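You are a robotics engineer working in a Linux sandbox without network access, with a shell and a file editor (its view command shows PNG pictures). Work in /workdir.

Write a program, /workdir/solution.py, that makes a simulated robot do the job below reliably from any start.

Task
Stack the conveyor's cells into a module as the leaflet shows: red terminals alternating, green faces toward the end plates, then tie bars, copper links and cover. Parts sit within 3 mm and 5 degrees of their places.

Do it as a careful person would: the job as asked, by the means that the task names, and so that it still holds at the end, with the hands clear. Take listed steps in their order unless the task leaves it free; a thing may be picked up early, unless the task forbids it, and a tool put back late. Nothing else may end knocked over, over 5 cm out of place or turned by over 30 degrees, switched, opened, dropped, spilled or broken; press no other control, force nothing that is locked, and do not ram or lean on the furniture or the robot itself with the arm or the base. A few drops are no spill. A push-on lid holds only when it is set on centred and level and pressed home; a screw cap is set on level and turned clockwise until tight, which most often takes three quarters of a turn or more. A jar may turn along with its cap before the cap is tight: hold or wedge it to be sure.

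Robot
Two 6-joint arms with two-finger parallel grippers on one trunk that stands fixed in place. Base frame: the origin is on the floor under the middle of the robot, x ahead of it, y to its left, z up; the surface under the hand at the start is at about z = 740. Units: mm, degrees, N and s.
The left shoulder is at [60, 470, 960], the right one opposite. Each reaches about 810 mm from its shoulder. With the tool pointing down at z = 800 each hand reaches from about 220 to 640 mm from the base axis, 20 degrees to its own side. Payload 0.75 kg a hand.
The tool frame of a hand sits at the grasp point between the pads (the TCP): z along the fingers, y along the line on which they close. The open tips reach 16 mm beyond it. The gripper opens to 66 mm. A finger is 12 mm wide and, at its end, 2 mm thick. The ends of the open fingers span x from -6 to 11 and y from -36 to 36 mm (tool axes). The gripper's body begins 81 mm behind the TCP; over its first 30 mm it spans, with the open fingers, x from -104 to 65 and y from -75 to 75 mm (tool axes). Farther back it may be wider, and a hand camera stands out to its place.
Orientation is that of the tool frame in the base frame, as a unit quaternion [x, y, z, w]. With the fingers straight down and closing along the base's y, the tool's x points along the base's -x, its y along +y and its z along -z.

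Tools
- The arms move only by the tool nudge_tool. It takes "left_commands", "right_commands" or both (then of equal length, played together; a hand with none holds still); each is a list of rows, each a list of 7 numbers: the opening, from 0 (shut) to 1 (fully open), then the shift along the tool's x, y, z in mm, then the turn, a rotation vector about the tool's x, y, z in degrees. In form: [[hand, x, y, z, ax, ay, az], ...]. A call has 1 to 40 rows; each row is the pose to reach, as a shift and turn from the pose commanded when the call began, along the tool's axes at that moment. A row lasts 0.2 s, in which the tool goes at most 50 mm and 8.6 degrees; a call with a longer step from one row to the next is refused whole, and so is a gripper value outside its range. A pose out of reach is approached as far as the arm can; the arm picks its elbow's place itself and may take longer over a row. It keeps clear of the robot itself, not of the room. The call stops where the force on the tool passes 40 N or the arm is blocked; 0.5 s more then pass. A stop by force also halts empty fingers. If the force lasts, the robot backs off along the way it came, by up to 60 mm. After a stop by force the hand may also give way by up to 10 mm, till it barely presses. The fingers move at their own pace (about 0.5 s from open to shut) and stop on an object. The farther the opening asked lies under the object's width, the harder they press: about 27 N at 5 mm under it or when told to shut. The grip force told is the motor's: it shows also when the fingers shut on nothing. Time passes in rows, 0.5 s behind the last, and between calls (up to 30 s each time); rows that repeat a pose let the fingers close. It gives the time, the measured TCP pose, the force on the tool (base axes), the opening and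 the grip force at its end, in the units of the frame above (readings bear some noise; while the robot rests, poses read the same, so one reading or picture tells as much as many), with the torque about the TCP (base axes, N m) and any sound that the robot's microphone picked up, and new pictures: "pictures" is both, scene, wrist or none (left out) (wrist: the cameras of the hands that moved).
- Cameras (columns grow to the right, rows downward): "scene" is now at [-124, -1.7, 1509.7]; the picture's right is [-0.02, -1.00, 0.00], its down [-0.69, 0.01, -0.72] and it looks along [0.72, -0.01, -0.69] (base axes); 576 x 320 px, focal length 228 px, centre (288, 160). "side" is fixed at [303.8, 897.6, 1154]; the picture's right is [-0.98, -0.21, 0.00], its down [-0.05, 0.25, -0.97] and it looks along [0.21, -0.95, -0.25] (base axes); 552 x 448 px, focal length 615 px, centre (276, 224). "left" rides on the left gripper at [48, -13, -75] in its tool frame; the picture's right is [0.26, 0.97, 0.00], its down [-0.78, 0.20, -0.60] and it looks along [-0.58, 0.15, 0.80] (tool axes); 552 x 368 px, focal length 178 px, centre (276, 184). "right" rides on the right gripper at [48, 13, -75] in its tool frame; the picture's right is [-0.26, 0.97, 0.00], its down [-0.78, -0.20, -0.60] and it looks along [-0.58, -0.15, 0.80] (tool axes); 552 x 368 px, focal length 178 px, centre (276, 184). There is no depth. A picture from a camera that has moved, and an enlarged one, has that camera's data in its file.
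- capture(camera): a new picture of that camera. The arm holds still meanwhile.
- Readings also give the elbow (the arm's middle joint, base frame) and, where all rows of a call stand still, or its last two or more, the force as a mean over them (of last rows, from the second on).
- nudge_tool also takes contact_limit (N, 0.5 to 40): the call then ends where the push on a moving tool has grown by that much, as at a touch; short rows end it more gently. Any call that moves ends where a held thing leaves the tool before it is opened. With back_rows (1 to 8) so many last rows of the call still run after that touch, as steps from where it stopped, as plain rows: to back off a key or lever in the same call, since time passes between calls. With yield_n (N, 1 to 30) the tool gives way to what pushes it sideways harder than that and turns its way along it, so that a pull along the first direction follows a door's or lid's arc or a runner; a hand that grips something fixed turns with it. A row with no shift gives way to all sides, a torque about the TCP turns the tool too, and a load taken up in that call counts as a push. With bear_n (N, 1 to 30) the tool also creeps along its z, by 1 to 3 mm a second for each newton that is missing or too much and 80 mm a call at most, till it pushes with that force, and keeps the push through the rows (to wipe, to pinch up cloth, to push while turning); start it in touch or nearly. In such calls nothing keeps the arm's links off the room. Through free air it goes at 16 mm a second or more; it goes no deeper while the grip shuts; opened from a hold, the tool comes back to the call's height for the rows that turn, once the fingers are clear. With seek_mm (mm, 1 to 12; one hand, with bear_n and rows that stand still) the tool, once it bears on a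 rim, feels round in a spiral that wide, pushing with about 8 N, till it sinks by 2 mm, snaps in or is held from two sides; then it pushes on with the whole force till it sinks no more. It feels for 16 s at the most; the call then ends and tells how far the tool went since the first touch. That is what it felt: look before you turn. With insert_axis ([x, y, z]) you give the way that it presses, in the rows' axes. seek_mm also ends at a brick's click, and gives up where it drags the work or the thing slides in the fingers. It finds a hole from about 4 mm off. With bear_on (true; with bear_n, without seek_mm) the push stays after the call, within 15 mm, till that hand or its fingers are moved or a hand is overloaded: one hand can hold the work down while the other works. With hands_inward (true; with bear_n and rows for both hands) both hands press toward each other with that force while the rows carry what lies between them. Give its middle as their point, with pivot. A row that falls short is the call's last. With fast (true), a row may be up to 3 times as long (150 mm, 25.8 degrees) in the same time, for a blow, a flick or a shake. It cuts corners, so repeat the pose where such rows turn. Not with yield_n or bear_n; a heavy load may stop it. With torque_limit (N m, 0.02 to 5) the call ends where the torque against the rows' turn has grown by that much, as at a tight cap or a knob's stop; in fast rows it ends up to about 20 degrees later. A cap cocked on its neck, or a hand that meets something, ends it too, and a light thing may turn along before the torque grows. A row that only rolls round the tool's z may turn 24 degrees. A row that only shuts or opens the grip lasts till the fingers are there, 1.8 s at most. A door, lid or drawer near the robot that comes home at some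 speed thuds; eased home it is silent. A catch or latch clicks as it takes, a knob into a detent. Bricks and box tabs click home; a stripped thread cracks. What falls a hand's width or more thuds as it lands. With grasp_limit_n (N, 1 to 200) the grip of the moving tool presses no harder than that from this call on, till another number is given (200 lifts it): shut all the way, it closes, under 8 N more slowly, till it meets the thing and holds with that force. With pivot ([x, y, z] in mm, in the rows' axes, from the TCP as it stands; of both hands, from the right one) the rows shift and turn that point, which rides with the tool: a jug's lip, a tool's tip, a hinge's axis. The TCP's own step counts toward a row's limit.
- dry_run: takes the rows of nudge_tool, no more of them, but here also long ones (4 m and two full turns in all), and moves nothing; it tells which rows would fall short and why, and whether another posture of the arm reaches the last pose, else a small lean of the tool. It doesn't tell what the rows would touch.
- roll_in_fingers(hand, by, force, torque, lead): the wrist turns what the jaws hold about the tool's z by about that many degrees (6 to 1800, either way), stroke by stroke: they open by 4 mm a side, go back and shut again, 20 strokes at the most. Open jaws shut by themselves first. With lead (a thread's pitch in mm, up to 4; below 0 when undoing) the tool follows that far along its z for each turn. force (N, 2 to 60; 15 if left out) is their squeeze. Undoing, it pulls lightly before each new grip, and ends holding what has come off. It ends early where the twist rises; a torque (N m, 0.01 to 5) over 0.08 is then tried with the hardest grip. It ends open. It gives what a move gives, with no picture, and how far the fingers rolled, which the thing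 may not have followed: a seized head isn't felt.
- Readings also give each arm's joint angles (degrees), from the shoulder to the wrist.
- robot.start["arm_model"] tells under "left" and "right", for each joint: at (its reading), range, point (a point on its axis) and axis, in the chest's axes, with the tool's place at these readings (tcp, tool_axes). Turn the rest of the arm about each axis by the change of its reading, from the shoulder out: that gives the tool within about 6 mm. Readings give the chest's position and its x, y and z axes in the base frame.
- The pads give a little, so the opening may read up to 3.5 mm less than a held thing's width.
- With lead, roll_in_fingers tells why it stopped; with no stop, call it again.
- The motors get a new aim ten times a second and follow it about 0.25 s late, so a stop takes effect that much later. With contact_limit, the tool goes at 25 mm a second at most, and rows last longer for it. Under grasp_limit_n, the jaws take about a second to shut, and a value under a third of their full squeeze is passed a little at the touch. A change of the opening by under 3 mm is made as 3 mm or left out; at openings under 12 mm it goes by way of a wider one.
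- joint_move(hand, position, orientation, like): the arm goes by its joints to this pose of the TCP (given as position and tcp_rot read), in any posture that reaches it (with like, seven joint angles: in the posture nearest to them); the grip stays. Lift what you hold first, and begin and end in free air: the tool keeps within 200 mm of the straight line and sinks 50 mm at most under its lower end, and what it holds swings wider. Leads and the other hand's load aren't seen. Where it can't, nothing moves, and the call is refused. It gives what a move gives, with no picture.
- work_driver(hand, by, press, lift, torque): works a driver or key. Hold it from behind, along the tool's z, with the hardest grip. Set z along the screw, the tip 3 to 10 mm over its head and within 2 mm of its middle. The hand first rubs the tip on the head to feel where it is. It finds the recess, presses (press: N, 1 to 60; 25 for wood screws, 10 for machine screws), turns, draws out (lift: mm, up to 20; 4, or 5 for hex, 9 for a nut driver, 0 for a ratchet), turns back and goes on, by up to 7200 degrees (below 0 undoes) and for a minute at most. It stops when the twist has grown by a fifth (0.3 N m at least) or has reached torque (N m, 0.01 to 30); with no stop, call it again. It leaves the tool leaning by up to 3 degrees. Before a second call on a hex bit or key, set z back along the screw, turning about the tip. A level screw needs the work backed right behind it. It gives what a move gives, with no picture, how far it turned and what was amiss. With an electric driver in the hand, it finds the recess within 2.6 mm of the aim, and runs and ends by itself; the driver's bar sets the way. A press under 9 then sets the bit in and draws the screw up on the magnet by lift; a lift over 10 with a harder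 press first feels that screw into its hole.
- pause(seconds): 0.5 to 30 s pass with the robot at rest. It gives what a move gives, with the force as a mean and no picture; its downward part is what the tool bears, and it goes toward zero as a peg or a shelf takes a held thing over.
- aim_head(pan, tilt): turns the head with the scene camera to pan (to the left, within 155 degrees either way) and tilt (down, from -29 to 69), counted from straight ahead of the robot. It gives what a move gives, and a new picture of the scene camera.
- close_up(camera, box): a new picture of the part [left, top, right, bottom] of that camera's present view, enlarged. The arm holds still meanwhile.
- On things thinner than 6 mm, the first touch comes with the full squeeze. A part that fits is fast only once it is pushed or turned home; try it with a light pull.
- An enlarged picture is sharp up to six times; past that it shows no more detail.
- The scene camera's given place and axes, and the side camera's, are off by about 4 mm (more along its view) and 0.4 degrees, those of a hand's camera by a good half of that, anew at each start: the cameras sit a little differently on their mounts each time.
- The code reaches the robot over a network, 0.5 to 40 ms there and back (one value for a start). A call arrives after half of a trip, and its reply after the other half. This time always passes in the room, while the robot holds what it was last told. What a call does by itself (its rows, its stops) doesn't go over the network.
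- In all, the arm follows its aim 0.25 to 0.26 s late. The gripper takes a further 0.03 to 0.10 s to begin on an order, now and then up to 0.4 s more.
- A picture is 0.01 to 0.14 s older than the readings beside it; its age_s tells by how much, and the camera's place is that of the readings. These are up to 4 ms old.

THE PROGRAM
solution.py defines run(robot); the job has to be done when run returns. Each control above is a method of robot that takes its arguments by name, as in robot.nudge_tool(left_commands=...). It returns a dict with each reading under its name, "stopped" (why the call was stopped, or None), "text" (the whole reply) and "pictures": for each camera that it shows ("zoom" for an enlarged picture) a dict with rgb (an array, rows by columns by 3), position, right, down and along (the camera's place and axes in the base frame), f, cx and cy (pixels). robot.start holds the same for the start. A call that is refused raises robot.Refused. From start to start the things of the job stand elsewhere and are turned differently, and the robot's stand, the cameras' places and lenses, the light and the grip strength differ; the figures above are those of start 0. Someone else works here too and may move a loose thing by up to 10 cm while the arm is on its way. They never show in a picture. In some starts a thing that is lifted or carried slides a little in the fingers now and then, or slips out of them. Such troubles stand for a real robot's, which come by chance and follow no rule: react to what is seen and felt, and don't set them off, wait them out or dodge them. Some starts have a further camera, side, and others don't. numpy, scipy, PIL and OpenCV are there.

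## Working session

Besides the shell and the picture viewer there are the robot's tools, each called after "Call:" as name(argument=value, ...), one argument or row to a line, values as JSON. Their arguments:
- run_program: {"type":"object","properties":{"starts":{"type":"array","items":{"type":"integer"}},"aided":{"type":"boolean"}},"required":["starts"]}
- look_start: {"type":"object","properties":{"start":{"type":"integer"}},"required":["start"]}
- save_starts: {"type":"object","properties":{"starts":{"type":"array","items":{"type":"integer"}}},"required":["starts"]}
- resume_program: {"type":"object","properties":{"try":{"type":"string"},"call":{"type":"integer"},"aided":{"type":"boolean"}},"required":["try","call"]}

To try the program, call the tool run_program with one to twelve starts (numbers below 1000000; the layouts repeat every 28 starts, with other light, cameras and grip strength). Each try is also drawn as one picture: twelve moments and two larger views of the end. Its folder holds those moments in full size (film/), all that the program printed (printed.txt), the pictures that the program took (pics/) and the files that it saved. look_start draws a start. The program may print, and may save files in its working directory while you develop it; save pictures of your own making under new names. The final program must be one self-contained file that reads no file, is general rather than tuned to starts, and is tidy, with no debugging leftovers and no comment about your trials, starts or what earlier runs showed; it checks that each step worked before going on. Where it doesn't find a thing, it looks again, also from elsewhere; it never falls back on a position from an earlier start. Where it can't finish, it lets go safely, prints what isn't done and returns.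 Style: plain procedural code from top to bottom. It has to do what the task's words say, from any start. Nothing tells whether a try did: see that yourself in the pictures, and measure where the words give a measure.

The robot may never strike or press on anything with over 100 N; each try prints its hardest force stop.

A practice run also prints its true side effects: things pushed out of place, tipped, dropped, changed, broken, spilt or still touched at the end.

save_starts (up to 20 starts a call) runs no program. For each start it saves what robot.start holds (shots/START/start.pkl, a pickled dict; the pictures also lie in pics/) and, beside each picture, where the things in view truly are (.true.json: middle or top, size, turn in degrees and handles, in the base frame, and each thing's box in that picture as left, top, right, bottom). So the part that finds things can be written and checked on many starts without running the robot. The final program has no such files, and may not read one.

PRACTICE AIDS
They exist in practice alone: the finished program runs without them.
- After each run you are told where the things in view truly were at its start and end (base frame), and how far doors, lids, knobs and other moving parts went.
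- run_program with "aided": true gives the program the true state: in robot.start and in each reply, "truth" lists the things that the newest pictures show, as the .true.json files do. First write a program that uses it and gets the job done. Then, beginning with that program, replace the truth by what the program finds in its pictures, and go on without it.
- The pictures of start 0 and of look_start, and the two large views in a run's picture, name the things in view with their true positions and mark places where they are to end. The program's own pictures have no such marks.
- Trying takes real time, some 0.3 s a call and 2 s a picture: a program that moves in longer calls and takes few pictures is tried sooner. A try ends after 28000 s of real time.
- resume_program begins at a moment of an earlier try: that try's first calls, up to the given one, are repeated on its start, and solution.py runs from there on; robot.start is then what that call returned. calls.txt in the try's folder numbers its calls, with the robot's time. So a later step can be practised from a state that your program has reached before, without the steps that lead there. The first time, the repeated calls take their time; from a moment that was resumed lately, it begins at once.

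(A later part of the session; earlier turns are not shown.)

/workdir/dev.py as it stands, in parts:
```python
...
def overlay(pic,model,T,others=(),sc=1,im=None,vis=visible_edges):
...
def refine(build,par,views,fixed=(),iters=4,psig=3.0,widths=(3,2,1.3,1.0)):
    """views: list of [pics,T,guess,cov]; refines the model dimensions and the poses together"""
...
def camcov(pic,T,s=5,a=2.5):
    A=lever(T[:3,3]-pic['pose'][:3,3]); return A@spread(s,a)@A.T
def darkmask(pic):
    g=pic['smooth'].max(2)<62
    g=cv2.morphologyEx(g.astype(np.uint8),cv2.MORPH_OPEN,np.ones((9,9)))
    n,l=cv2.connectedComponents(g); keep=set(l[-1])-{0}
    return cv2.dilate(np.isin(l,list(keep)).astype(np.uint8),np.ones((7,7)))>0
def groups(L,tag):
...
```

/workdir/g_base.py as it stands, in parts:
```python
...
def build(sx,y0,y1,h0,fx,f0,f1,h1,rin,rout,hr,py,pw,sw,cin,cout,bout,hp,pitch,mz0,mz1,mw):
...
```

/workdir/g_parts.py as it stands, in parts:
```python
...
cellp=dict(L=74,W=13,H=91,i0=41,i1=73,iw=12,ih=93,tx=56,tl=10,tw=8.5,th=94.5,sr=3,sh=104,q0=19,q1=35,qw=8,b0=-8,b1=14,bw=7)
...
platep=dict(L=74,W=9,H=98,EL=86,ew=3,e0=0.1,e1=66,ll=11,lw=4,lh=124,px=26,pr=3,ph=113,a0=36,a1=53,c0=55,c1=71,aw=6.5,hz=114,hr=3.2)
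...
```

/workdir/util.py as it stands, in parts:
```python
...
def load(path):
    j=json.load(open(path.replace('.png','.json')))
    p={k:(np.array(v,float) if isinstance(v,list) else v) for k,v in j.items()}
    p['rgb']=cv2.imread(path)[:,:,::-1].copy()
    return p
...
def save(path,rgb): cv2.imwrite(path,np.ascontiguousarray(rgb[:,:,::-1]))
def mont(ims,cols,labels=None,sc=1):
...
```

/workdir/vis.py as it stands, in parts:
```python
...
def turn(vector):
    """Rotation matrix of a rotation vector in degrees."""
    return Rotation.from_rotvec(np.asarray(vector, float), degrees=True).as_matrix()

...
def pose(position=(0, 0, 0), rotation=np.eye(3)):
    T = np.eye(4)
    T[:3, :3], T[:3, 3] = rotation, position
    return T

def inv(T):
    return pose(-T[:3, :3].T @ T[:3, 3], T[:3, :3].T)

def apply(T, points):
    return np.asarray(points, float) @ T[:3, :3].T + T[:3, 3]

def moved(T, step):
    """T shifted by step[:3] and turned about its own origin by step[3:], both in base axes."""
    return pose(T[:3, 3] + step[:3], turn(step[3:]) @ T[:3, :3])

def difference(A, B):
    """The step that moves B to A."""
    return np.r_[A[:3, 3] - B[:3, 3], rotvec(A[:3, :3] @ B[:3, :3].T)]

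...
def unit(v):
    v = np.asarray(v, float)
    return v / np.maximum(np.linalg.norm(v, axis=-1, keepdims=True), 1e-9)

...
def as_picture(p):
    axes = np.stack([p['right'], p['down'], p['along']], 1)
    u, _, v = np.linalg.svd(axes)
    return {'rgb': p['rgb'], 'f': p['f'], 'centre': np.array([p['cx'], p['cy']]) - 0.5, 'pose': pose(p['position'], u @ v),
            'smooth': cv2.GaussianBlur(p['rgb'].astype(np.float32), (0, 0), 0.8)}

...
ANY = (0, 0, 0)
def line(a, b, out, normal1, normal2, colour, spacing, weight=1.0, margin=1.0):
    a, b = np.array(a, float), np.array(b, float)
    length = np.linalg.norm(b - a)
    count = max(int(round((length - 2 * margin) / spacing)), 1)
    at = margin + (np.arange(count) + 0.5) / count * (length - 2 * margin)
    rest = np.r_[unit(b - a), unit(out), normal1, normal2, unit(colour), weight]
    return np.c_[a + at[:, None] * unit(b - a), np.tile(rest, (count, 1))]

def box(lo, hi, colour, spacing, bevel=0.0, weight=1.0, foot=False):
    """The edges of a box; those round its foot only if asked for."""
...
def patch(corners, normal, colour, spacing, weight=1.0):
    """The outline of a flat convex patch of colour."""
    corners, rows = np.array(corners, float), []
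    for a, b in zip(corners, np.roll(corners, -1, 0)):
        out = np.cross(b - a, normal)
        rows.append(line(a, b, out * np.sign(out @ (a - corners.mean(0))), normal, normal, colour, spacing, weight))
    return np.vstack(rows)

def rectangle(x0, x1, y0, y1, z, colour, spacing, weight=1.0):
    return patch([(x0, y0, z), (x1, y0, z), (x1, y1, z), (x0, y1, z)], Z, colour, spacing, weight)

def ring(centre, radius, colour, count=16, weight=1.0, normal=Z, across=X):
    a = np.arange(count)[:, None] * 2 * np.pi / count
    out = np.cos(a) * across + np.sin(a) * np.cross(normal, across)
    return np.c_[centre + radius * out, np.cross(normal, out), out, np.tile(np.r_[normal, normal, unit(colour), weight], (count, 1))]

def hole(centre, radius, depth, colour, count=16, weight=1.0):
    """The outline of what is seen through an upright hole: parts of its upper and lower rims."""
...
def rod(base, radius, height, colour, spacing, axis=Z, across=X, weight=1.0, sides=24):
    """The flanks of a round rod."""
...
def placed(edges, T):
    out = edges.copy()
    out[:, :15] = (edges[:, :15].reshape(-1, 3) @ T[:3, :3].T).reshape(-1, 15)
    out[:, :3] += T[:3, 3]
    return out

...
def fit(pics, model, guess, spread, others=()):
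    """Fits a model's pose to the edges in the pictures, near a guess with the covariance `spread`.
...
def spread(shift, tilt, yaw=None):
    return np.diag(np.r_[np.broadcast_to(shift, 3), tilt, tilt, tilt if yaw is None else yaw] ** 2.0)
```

View /workdir/tmp/m.png

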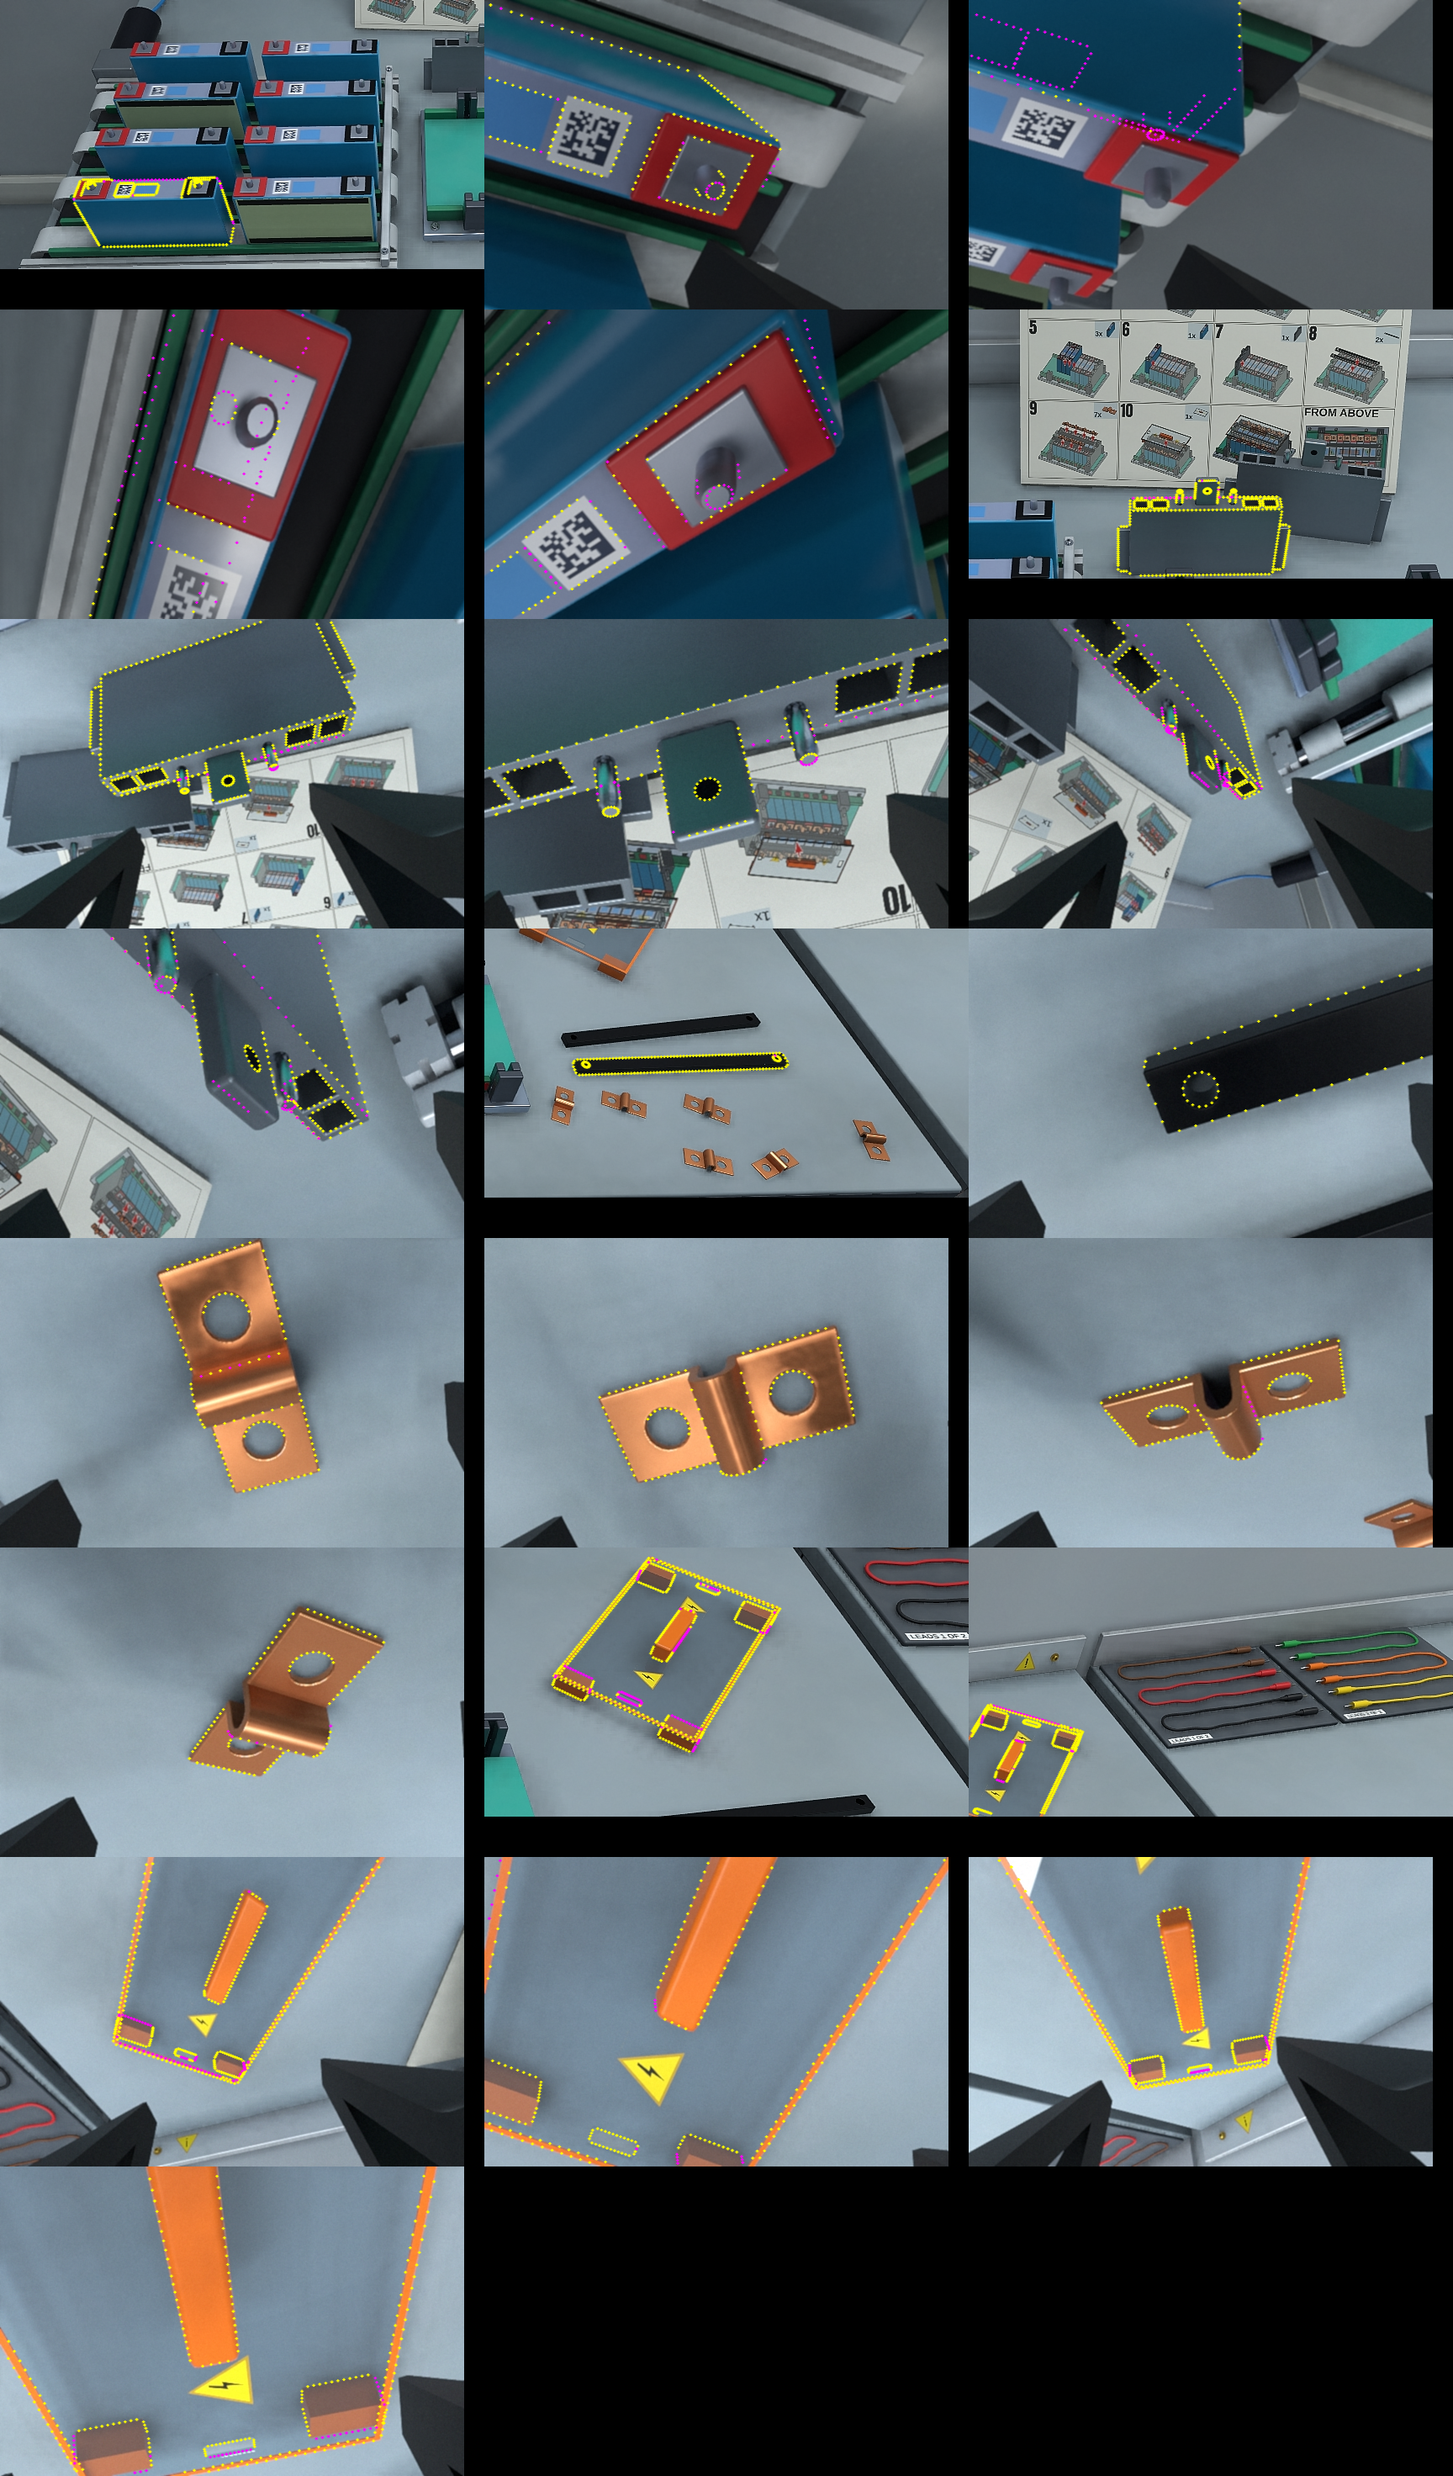

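```bash
cd /workdir
cat > g2.py <<'EOF'
from g_parts import *
L=pickle.load(open('runs/008_start0/log.pkl','rb')); ims=[]
cellp.update(H=91,i0=40,i1=72.7,iw=12.2,ih=93.5,tx=56,tl=10,tw=8.8,th=95,sr=3,q0=15,q1=32.4,qw=8.7,b0=-12,b1=12,bw=7)
platep.update(H=92.1,e1=60,ll=11.3,lw=4,lh=124,ph=108.5,a0=37,a1=53,c0=56,c1=70,aw=6,hz=112)
rng=np.random.default_rng(1)
for tag,build,par,T0,fixed,sc in(('cell',cell,cellp,pose((333,283,790),turn(90*Z)),['L','sh'],['runs/003_start0/pics/006_zoom.png']),('plate',plate,platep,pose((608,-101,740),turn(90*Z)),['EL','e0'],['runs/003_start0/pics/005_zoom.png'])):
    views=[]; m=build(**par)
    for f in sc:
        g=[as_picture(load(f))]; c=camcov(g[0],T0,3,.3)
        T,sh,_=fit(g,m,T0,c); print(tag,sh,difference(T,T0)); views.append([g,T,T0,c])
    for g in groups(L,tag):
        for p in g: p['mask']=darkmask(p)
        c=camcov(g[0],T0,4,2); res=[]
        for k in range(25):
            T1=moved(T0,np.linalg.cholesky(c)@rng.normal(size=6)*(k>0))
            T,sh,_=fit(g[:1],m,T1,c/3); T,sh2,_=fit(g,m,T,c/100); res.append((sh2,T))
        sh,T=max(res,key=lambda r:r[0])
        print(tag,round(sh,2),sum(r[0]>sh-.03 for r in res),difference(T,T0)); views.append([g,T,T0,c])
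    par=refine(build,par,views,fixed,iters=10,widths=(4,4,3,3,2,2,1.3,1))
    ims+=[overlay(p,build(**par),v[1]) for v in views for p in v[0] if 600<p['f']<800]
save('tmp/m.png',mont(ims,3,sc=0.8))
EOF
python3 g2.py
cat > solution.py <<'EOF'
import numpy as np, cv2, pickle, time
from scipy.spatial.transform import Rotation as R
D=R.from_quat([0,1,0,0])

def run(robot):
    log=[]; rng=np.random.default_rng(5)
    cells=[t['centre'] for t in robot.start['truth'] if 'cell' in t['name']]
    cx=min(c[0] for c in cells); cy=min(c[1] for c in cells)
    B=np.array([cx+120,cy-305,760.])
    def keep(tag,hand,r,p): log.append((tag,hand,{k:v for k,v in r.items() if k!='pictures'},p))
    def go(hand,P,M):
        return robot.joint_move(hand=hand,position=[float(v) for v in P],orientation=[float(v) for v in M.as_quat()])
    go('left',[200,750,1080],D); go('right',[120,-800,1080],D)
    r=robot.aim_head(pan=-10,tilt=50); keep('scene','scene',r,r['pictures']['scene'])
    p=r['pictures']['scene']
    def proj(X):
        d=np.array(X)-p['position']; return np.array([p['cx'],p['cy']])+p['f']*np.array([d@p['right'],d@p['down']])/(d@p['along'])
    for X in (B,[cx+108,cy+83,850]):
        u,v=proj(X); w=p['f']*.26; keep('scene','scene',r,robot.close_up(camera='scene',box=[u-w,v-w/1.8,u+w,v+w/1.8])['pictures']['zoom'])
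    for hand,s,C in (('right',-1,B+[-20,-40,0]),('left',1,np.array([cx+60,cy+80,860.]))):
        n=0
        while n<22:
            P=C+[rng.uniform(-90,70),rng.uniform(-110,110),rng.uniform(110,200) if s<0 else rng.uniform(90,150)]
            v=P[:2]-[60,470*s]; az=np.arctan2(v[1],v[0])+rng.normal()*0.5; lean=rng.choice([0,0,rng.uniform(0,35)])
            M=R.from_rotvec(np.radians(lean)*np.array([np.sin(az),-np.cos(az),0]))*R.from_euler('z',rng.uniform(-100,100)-s*30,degrees=True)*D
            if np.linalg.norm(P-M.apply([0,0,200])-[60,470*s,960])>595: continue
            try: r=go(hand,P,M)
            except robot.Refused as e: print(e); continue
            keep('cal',hand,r,robot.capture(camera=hand)['pictures'][hand]); n+=1
            if n in (3,9,15):
                for d in ([8,0,0,0,0,0],[-16,0,0,0,0,0],[8,0,0,0,0,8],[0,0,0,0,0,-8]):
                    r=robot.nudge_tool(**{hand+'_commands':[[1]+d]},pictures='wrist'); keep('rev',hand,r,r['pictures'][hand])
        go(hand,[330,420*s,960] if s<0 else [330,640,1000],D)
        for o in (1,0.7,0.4,0.15,0):
            r=robot.nudge_tool(**{hand+'_commands':[[o,0,0,0,0,0,0]]*3},pictures='wrist'); keep('finger',hand,r,r['pictures'][hand])
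            if o in (0.4,0): keep('finger',hand,r,robot.close_up(camera=hand,box=[207,130,345,222])['pictures']['zoom'])
        go(hand,[160,780*s,1080],D)
    pickle.dump((log,cells),open('log.pkl','wb'))
EOF
```

```text
cell 0.8663331214573078 [ 9.1   2.16  0.24 -0.03 -0.33  0.01]
cell 0.8 23 [ 7.33  2.79 -1.63  1.25 -1.43 -1.79]
cell 0.75 18 [ 6.3  -7.3   3.85  0.36 -0.98 -2.55]
cell 0.75 9 [ 4.35  1.52 -0.74  0.9  -0.97 -1.83]
cell 0.73 18 [ 0.43  3.23 -2.49  1.89 -0.9  -2.01]
W=13.16(0.10) H=91.27(0.07) i0=39.70(0.06) i1=72.49(0.08) iw=12.13(0.02) ih=93.52(0.08) tx=56.10(0.07) tl=9.24(0.03) tw=8.67(0.03) th=95.54(0.09) sr=3.43(0.04) q0=14.42(0.05) q1=32.18(0.05) qw=8.66(0.02) b0=-11.53(0.11) b1=11.77(0.06) bw=7.06(0.04) rms 0.54
plate 0.9309268120794341 [ 8.54  1.69  4.12  0.13 -0.41 -0.08]
plate 0.87 22 [ 5.37 -6.86  1.61 -2.02 -0.66 -1.05]
plate 0.76 21 [-4.41 -5.05 -5.64 -2.62  0.95  0.01]
L=73.80(0.11) W=9.08(0.03) H=91.99(0.22) ew=2.93(0.16) e1=59.88(0.31) ll=11.31(0.04) lw=3.88(0.03) lh=124.29(0.25) px=26.05(0.05) pr=2.89(0.03) ph=108.34(0.24) a0=36.99(0.07) a1=53.07(0.09) c0=55.98(0.09) c1=69.96(0.12) aw=5.98(0.03) hz=112.08(0.25) hr=3.16(0.04) rms 0.50
```

View /workdir/tmp/m.png

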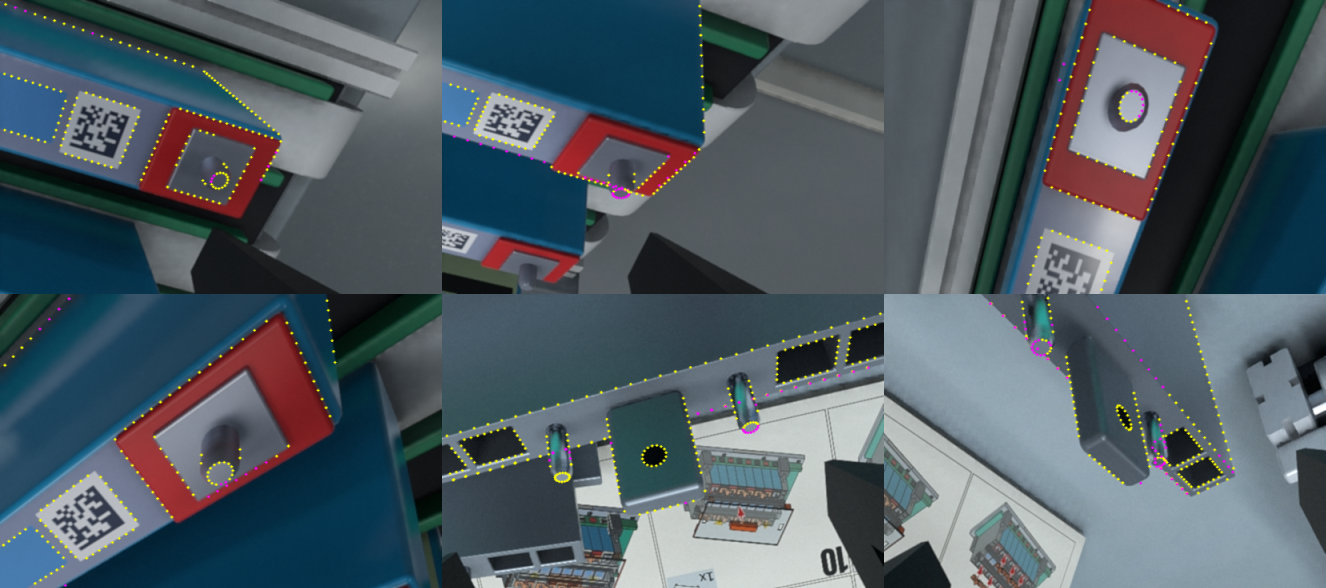

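Call:
run_program(
  starts=[0,2,3,16],
  aided=true,
)

```text
start 0: the program ran to its end; ended at 127 s after 135 calls; force stops 0; side effects: none; picture: runs/009_start0/film.png
truly, at the start (base frame, mm): green-faced short cell middle [333.0, 117.0, 842.0], turned -180.0 degrees; short cell middle [405.0, 117.0, 842.0], turned -180.0 degrees; short cell middle [477.0, 117.0, 842.0], turned -180.0 degrees; short cell middle [549.0, 117.0, 842.0], turned -180.0 degrees; short cell middle [333.0, 283.0, 842.0], turned -180.0 degrees; short cell middle [405.0, 283.0, 842.0], turned -180.0 degrees; short cell middle [549.0, 283.0, 842.0], turned -180.0 degrees; green-faced short cell middle [477.0, 283.0, 842.0], turned -180.0 degrees; eared end plate middle [663.0, -214.0, 802.0], turned -12.0 degrees; tie bar middle [412.0, -541.0, 745.0], turned -89.0 degrees; eared end plate middle [608.0, -101.0, 802.0], turned 0.0 degrees; tie bar middle [464.0, -539.0, 745.0], turned -84.0 degrees; copper link middle [282.0, -592.0, 745.0], turned 112.0 degrees; copper link middle [360.0, -454.0, 745.0], turned -114.0 degrees; copper link middle [286.0, -519.0, 745.0], turned 72.0 degrees; copper link middle [308.0, -714.0, 745.0], turned -10.0 degrees
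truly, at the end (base frame, mm): green-faced short cell middle [333.0, 117.0, 842.0], turned -180.0 degrees; short cell middle [405.0, 117.0, 842.0], turned -180.0 degrees; short cell middle [477.0, 117.0, 842.0], turned -180.0 degrees; short cell middle [549.0, 117.0, 842.0], turned -180.0 degrees; short cell middle [333.0, 283.0, 842.0], turned -180.0 degrees; short cell middle [405.0, 283.0, 842.0], turned -180.0 degrees; short cell middle [549.0, 283.0, 842.0], turned -180.0 degrees; green-faced short cell middle [477.0, 283.0, 842.0], turned -180.0 degrees; eared end plate middle [663.0, -214.0, 802.0], turned -12.0 degrees; tie bar middle [412.0, -541.0, 745.0], turned -89.0 degrees; eared end plate middle [608.0, -101.0, 802.0], turned 0.0 degrees; tie bar middle [464.0, -539.0, 745.0], turned -84.0 degrees; copper link middle [282.0, -592.0, 745.0], turned 112.0 degrees; copper link middle [360.0, -454.0, 745.0], turned -114.0 degrees; copper link middle [286.0, -519.0, 745.0], turned 72.0 degrees; copper link middle [308.0, -714.0, 745.0], turned -10.0 degrees

start 2: the program ran to its end; ended at 125 s after 135 calls; force stops 0; side effects: none; picture: runs/009_start2/film.png
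truly, at the start (base frame, mm): green-faced short cell middle [333.0, 17.0, 842.0], turned -180.0 degrees; short cell middle [405.0, 17.0, 842.0], turned -180.0 degrees; short cell middle [477.0, 17.0, 842.0], turned -180.0 degrees; short cell middle [549.0, 17.0, 842.0], turned -180.0 degrees; short cell middle [333.0, 183.0, 842.0], turned -180.0 degrees; short cell middle [405.0, 183.0, 842.0], turned -180.0 degrees; short cell middle [549.0, 183.0, 842.0], turned -180.0 degrees; green-faced short cell middle [477.0, 183.0, 842.0], turned -180.0 degrees; eared end plate middle [598.0, -389.0, 802.0], turned 0.0 degrees; tie bar middle [407.0, -607.0, 745.0], turned -93.0 degrees; eared end plate middle [656.0, -202.0, 802.0], turned -22.0 degrees; tie bar middle [464.0, -617.0, 745.0], turned -88.0 degrees; copper link middle [288.0, -340.0, 745.0], turned -76.0 degrees; copper link middle [362.0, -591.0, 745.0], turned -97.0 degrees; copper link middle [290.0, -795.0, 745.0], turned 111.0 degrees; copper link middle [311.0, -553.0, 745.0], turned 80.0 degrees
truly, at the end (base frame, mm): green-faced short cell middle [333.0, 17.0, 842.0], turned -180.0 degrees; short cell middle [405.0, 17.0, 842.0], turned -180.0 degrees; short cell middle [477.0, 17.0, 842.0], turned -180.0 degrees; short cell middle [549.0, 17.0, 842.0], turned -180.0 degrees; short cell middle [333.0, 183.0, 842.0], turned -180.0 degrees; short cell middle [405.0, 183.0, 842.0], turned -180.0 degrees; short cell middle [549.0, 183.0, 842.0], turned -180.0 degrees; green-faced short cell middle [477.0, 183.0, 842.0], turned -180.0 degrees; eared end plate middle [598.0, -389.0, 802.0], turned 0.0 degrees; tie bar middle [407.0, -607.0, 745.0], turned -93.0 degrees; eared end plate middle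 [656.0, -202.0, 802.0], turned -22.0 degrees; tie bar middle [464.0, -617.0, 745.0], turned -88.0 degrees; copper link middle [288.0, -340.0, 745.0], turned -76.0 degrees; copper link middle [362.0, -591.0, 745.0], turned -97.0 degrees; copper link middle [290.0, -795.0, 745.0], turned 111.0 degrees; copper link middle [311.0, -553.0, 745.0], turned 80.0 degrees

start 3: the program ran to its end; ended at 129 s after 135 calls; force stops 0; side effects: none; picture: runs/009_start3/film.png
truly, at the start (base frame, mm): green-faced short cell middle [333.0, 67.0, 842.0], turned -180.0 degrees; short cell middle [405.0, 67.0, 842.0], turned -180.0 degrees; short cell middle [477.0, 67.0, 842.0], turned -180.0 degrees; short cell middle [549.0, 67.0, 842.0], turned -180.0 degrees; short cell middle [333.0, 233.0, 842.0], turned -180.0 degrees; short cell middle [405.0, 233.0, 842.0], turned -180.0 degrees; short cell middle [549.0, 233.0, 842.0], turned -180.0 degrees; green-faced short cell middle [477.0, 233.0, 842.0], turned -180.0 degrees; eared end plate middle [610.0, -333.0, 802.0], turned 2.0 degrees; tie bar middle [400.0, -555.0, 745.0], turned -90.0 degrees; eared end plate middle [672.0, -174.0, 802.0], turned 12.0 degrees; tie bar middle [458.0, -549.0, 745.0], turned -87.0 degrees; copper link middle [290.0, -400.0, 745.0], turned -9.0 degrees; copper link middle [372.0, -741.0, 745.0], turned 119.0 degrees; copper link middle [347.0, -540.0, 745.0], turned 73.0 degrees; copper link middle [294.0, -700.0, 745.0], turned -56.0 degrees
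truly, at the end (base frame, mm): green-faced short cell middle [333.0, 67.0, 842.0], turned -180.0 degrees; short cell middle [405.0, 67.0, 842.0], turned -180.0 degrees; short cell middle [477.0, 67.0, 842.0], turned -180.0 degrees; short cell middle [549.0, 67.0, 842.0], turned -180.0 degrees; short cell middle [333.0, 233.0, 842.0], turned -180.0 degrees; short cell middle [405.0, 233.0, 842.0], turned -180.0 degrees; short cell middle [549.0, 233.0, 842.0], turned -180.0 degrees; green-faced short cell middle [477.0, 233.0, 842.0], turned -180.0 degrees; eared end plate middle [610.0, -333.0, 802.0], turned 2.0 degrees; tie bar middle [400.0, -555.0, 745.0], turned -90.0 degrees; eared end plate middle [672.0, -174.0, 802.0], turned 12.0 degrees; tie bar middle [458.0, -549.0, 745.0], turned -87.0 degrees; copper link middle [290.0, -400.0, 745.0], turned -9.0 degrees; copper link middle [372.0, -741.0, 745.0], turned 119.0 degrees; copper link middle [347.0, -540.0, 745.0], turned 73.0 degrees; copper link middle [294.0, -700.0, 745.0], turned -56.0 degrees

start 16: the program ran to its end; ended at 124 s after 135 calls; force stops 0; side effects: none; picture: runs/009_start16/film.png
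truly, at the start (base frame, mm): green-faced short cell middle [383.0, 117.0, 842.0], turned -180.0 degrees; short cell middle [455.0, 117.0, 842.0], turned -180.0 degrees; short cell middle [527.0, 117.0, 842.0], turned -180.0 degrees; short cell middle [599.0, 117.0, 842.0], turned -180.0 degrees; short cell middle [383.0, 283.0, 842.0], turned -180.0 degrees; short cell middle [455.0, 283.0, 842.0], turned -180.0 degrees; short cell middle [599.0, 283.0, 842.0], turned -180.0 degrees; green-faced short cell middle [527.0, 283.0, 842.0], turned -180.0 degrees; eared end plate middle [712.0, -277.0, 802.0], turned 0.0 degrees; tie bar middle [463.0, -498.0, 745.0], turned -90.0 degrees; eared end plate middle [653.0, -136.0, 802.0], turned 5.0 degrees; tie bar middle [503.0, -496.0, 745.0], turned -89.0 degrees; copper link middle [341.0, -288.0, 745.0], turned -32.0 degrees; copper link middle [366.0, -365.0, 745.0], turned 17.0 degrees; copper link middle [361.0, -721.0, 745.0], turned -157.0 degrees; copper link middle [493.0, -702.0, 745.0], turned -136.0 degrees
truly, at the end (base frame, mm): green-faced short cell middle [383.0, 117.0, 842.0], turned -180.0 degrees; short cell middle [455.0, 117.0, 842.0], turned -180.0 degrees; short cell middle [527.0, 117.0, 842.0], turned -180.0 degrees; short cell middle [599.0, 117.0, 842.0], turned -180.0 degrees; short cell middle [383.0, 283.0, 842.0], turned -180.0 degrees; short cell middle [455.0, 283.0, 842.0], turned -180.0 degrees; short cell middle [599.0, 283.0, 842.0], turned -180.0 degrees; green-faced short cell middle [527.0, 283.0, 842.0], turned -180.0 degrees; eared end plate middle [712.0, -277.0, 802.0], turned 0.0 degrees; tie bar middle [463.0, -498.0, 745.0], turned -90.0 degrees; eared end plate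 middle [653.0, -136.0, 802.0], turned 5.0 degrees; tie bar middle [503.0, -496.0, 745.0], turned -89.0 degrees; copper link middle [341.0, -288.0, 745.0], turned -32.0 degrees; copper link middle [366.0, -365.0, 745.0], turned 17.0 degrees; copper link middle [361.0, -721.0, 745.0], turned -157.0 degrees; copper link middle [493.0, -702.0, 745.0], turned -136.0 degrees
```

```bash
cd /workdir
cat > models.py <<'EOF'
from vis import *
DARK, LIGHT, RED, BLUE = (-1, -1, -1), (1, 1, 1), (1, -0.7, -0.7), (-1, -0.1, 0.6)
TEAL, GREEN, COPPER, ORANGE = (-1, 1, 0.6), (-1, 0.3, -0.7), (1, 0, -1), (1, -0.1, -1)
TABLE, FLOOR, PITCH, PLATE_Y = 740.0, 22.0, 26.9, 117.0

def span(sign, a, b):
    return min(sign * a, sign * b), max(sign * a, sign * b)

def base_model():
    """The fixture; its origin lies on the table under the middle of the module."""
    boxes = [((-101.3, -149.5, 0), (101.3, 178.6, 12)), ((-74, -144.3, 12), (74, 174.5, FLOOR))]
    edges = [box(*boxes[1], TEAL, 5, foot=True)]
    for s in (-1, 1):
        x0, x1 = span(s, 75, 83.2)
        for y0, y1 in ((-PLATE_Y + 13.5, PLATE_Y - 13.5), (PLATE_Y + 13.5, 174.5)):
            boxes.append(((x0, y0, 12), (x1, y1, 34.2)))
            edges.append(box(*boxes[-1], GREEN, 5, 1))
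        for y in (-PLATE_Y, PLATE_Y):
            for (x0, x1), y0, y1 in ((span(s, 76.2, 88.4), -13.5, -3.7), (span(s, 76.2, 88.4), 3.7, 13.5), (span(s, 88.4, 96.4), -13.5, 13.5)):
                boxes.append(((x0, y + y0, 12), (x1, y + y1, 61.3)))
                edges.append(box(*boxes[-1], DARK, 3, 1.5))
    for k in range(8):
        y = (k - 3.5) * 26.82
        corners = [(-83.3, y + dy, z) for dy, z in ((-8.1, 16.8), (8.1, 16.8), (8.1, 31.7), (-8.1, 31.7))]
        edges.append(patch(corners, -X, (0.3, -1, -0.1) if k % 2 else (1, -0.6, -0.2), 3, 0.6 if k % 2 else 1))
    return np.vstack(edges), np.array(boxes)

def cell_model():
    """Origin under the middle, x toward the red terminal."""
    boxes = [((-74, -13, 0), (74, 13, 91.2))]
    edges = [box(*boxes[0], BLUE, 5, 1.2, foot=True),
             rectangle(14.4, 32.2, -8.7, 8.7, 91.2, (1, 1, 0.3), 2.5), rectangle(-11.7, 11.7, -7, 7, 91.2, (-1, 0, 0.5), 2.5)]
    for s in (-1, 1):
        x0, x1 = span(s, 39.6, 72.5)
        boxes += [((x0, -12.1, 91.2), (x1, 12.1, 93.5)), ((56 * s - 9.2, -8.7, 93.5), (56 * s + 9.2, 8.7, 95.5)),
                  ((56 * s - 2.9, -2.9, 95.5), (56 * s + 2.9, 2.9, 103.5))]
        edges += [box(*boxes[-3], RED if s > 0 else DARK, 2.5, 0.5, foot=True),
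                  box(*boxes[-2], (-0.2, 1, 1) if s > 0 else LIGHT, 2.5, 0.3, foot=True)]
    return np.vstack(edges), np.array(boxes)

def plate_model():
    """Origin under the middle, x along it."""
    boxes = [((-74, -9, 0), (74, 9, 92)), ((74, -3, 0), (86, 3, 60)), ((-86, -3, 0), (-74, 3, 60)), ((-11.3, -3.9, 92), (11.3, 3.9, 124))]
    edges = [box(*boxes[0], ANY, 5, 0.3, 0.7, True), box(*boxes[1], ANY, 4, 1, 0.7, True), box(*boxes[2], ANY, 4, 1, 0.7, True), box(*boxes[3], ANY, 2.5, 2, 0.7)]
    for s in (-1, 1):
        boxes.append(((26 * s - 2.6, -2.6, 92), (26 * s + 2.6, 2.6, 108)))
        edges += [rod((26 * s, 0, 92), 2.9, 14, ANY, 3, weight=0.5), ring(np.array((0, 3.9 * s, 112)), 3.15, DARK, 12, normal=s * Y),
                  rectangle(37 * s, 53 * s, -6, 6, 92, DARK, 2), rectangle(56 * s, 70 * s, -6, 6, 92, DARK, 2),
                  line((-74, 9 * s, 92), (74, 9 * s, 92), s * Y, Z, Z, ANY, 5, 0.7)]
    return np.vstack(edges), np.array(boxes)

def bar_model():
    boxes = [((-128, -7.8, 0), (128, 7.8, 10))]
    edges = [box(*boxes[0], DARK, 3, foot=True)] + [ring(np.array((s * 117.2, 0, 10)), 4, ANY, weight=0.5) for s in (-1, 1)]
    return np.vstack(edges), np.array(boxes)

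def link_model():
    sheet = box((-24.5, -10, 0), (24.5, 10, 1.6), COPPER, 1.5, 0.3, foot=True)
    edges = [sheet[np.abs(sheet[:, 0]) > 5]]
    for s in (-1, 1):
        arch = ring(np.array((0, 10 * s, 5.4)), 5, COPPER, 24, normal=s * Y)
        arch = arch[arch[:, 2] > 5.5]
        arch[:, 12:15], arch[:, 6:9] = arch[:, 6:9], unit(arch[:, 6:9] + s * Y)
        edges += [hole((13.45 * s, 0, 1.6), 4.5, 1.6, COPPER, 24), arch]
    return np.vstack(edges), np.array([((-4.8, -10, 0), (4.8, 10, 8)), ((-3, -10, 0), (3, 10, 10))])

def cover_model():
    boxes = [((-40.4, -9.2, 23.6), (40.4, 9.2, 42))]
    edges = [box(*boxes[0], ORANGE, 3, 2, foot=True), box((-133.9, -76.2, 22.5), (133.9, 76.2, 23.6), ORANGE, 5, foot=True),
             rectangle(-130.3, 130.3, -72.6, 72.6, 23.6, (-1, 0.1, 1), 5)]
    for s in (-1, 1):
        for u in (-1, 1):
            (x0, x1), (y0, y1) = span(s, 110.9, 124.5), span(u, 40.4, 76.3)
            boxes.append(((x0, y0, 0), (x1, y1, 21)))
            edges.append(box(*boxes[-1], ORANGE, 3, 0.5, 0.7, True))
    return np.vstack(edges), np.array(boxes)

BASE, CELL, PLATE, BAR, LINK, COVER = base_model(), cell_model(), plate_model(), bar_model(), link_model(), cover_model()
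NO_BOX = np.array([((0, 0, -1e4), (1, 1, 1 - 1e4))])
EOF
cat > cal1.py <<'EOF'
from dev import *
from models import *
import sys,json
out={}
for s in map(int,sys.argv[1:]):
    L,cells=pickle.load(open(f'runs/009_start{s}/log.pkl','rb'))
    things=json.load(open(f'shots/{s}/pics/000_scene.true.json'))['things']
    parts=[(CELL,pose(np.array(c)-52*Z,turn(90*Z))) for c in cells]
    O=pose((cells[0][0],cells[0][1],740))
    def world(parts,O):
        e=np.vstack([placed(m[0],inv(O)@T) for m,T in parts]); return (e,NO_BOX),[(T,m[1]) for m,T in parts]
    def wfit(pics,parts,O,guess,c):
        # axis-aligned parts only
        e=np.vstack([placed(m[0],inv(O)@T) for m,T in parts]); b=np.vstack([np.sort(apply(inv(O)@T,m[1]),1) for m,T in parts])
        return fit(pics,(e,b),guess,c)
    sc=[as_picture(l[3]) for l in L if l[0]=='scene']
    T,sh,_=wfit(sc[2:],parts,O,O,camcov(sc[0],O,4,.4)); corr=O@inv(T)
    for p in sc: p['pose']=corr@p['pose']
    B0=pose((cells[0][0]+125,cells[0][1]-305,740)); Tb,sh2,_=fit(sc[1:2],BASE,B0,spread([8,8,.3],.05,1))
    print(s,'scene',round(sh,2),round(sh2,2),difference(T,O),'base rel',difference(Tb,O))
    B=pose(Tb[:3,3]); parts.append((BASE,B)); rng=np.random.default_rng(0); D=[]
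    for tag,hand,r,p in L:
        if tag not in('cal','rev'): continue
        p=as_picture(p); p['mask']=darkmask(p); c=camcov(p,O,4,2); res=[]
        for k in range(8):
            T1=moved(O,np.linalg.cholesky(c)@rng.normal(size=6)*(k>0))
            T,sh,I=wfit([p],parts,O,T1,c); res.append((sh,T,I))
            if k>=1 and sum(abs(r_[0]-max(x[0] for x in res))<.01 for r_ in res)>=2 and max(x[0] for x in res)>.6: break
        sh,T,I=max(res,key=lambda r:r[0]); true=O@inv(T)@p['pose']
        D.append((tag,hand,r,p['pose'],true,sh,I,T))
    out[s]=D
    pickle.dump(D,open(f'tmp/cal{s}.pkl','wb'))
    print([round(d[5],2) for d in D][::4])
EOF
export OMP_NUM_THREADS=1 OPENBLAS_NUM_THREADS=1; (python3 cal1.py 0 2 > tmp/a.txt 2>&1 & python3 cal1.py 3 16 > tmp/b.txt 2>&1; wait); cat tmp/a.txt tmp/b.txt | sed 's/np.float64//g'
```

```text
0 scene 0.79 0.75 [ 9.6   1.08 -0.15 -0.01 -0.57  0.01] base rel [ 121.62 -308.25    0.75   -0.04    0.04   -0.06]
[(0.8), (0.82), (0.67), (0.61), (0.61), (0.81), (0.8), (0.77), (0.62), (0.71), (0.72), (0.74), (0.75), (0.78), (0.72), (0.72), (0.78)]
2 scene 0.77 0.78 [ 3.07 -2.14  0.42  0.07 -0.26 -0.32] base rel [ 121.73 -307.97    0.5    -0.02    0.06   -0.1 ]
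[(0.83), (0.81), (0.65), (0.6), (0.58), (0.77), (0.81), (0.72), (0.64), (0.82), (0.83), (0.75), (0.79), (0.78), (0.79), (0.79), (0.71)]
3 scene 0.8 0.77 [ 3.43  0.14 -3.89 -0.03  0.03  0.14] base rel [ 121.68 -307.93    0.55   -0.01    0.06   -0.03]
[(0.82), (0.82), (0.69), (0.67), (0.66), (0.81), (0.82), (0.76), (0.69), (0.76), (0.76), (0.77), (0.74), (0.77), (0.73), (0.73), (0.83)]
16 scene 0.74 0.74 [-4.57 -2.13  6.94 -0.1  -0.21 -0.18] base rel [ 121.82 -308.94    0.78   -0.06    0.04   -0.09]
[(0.84), (0.61), (0.86), (0.77), (0.78), (0.7), (0.75), (0.65), (0.65), (0.79), (0.8), (0.77), (0.79), (0.76), (0.79), (0.79), (0.73)]
```

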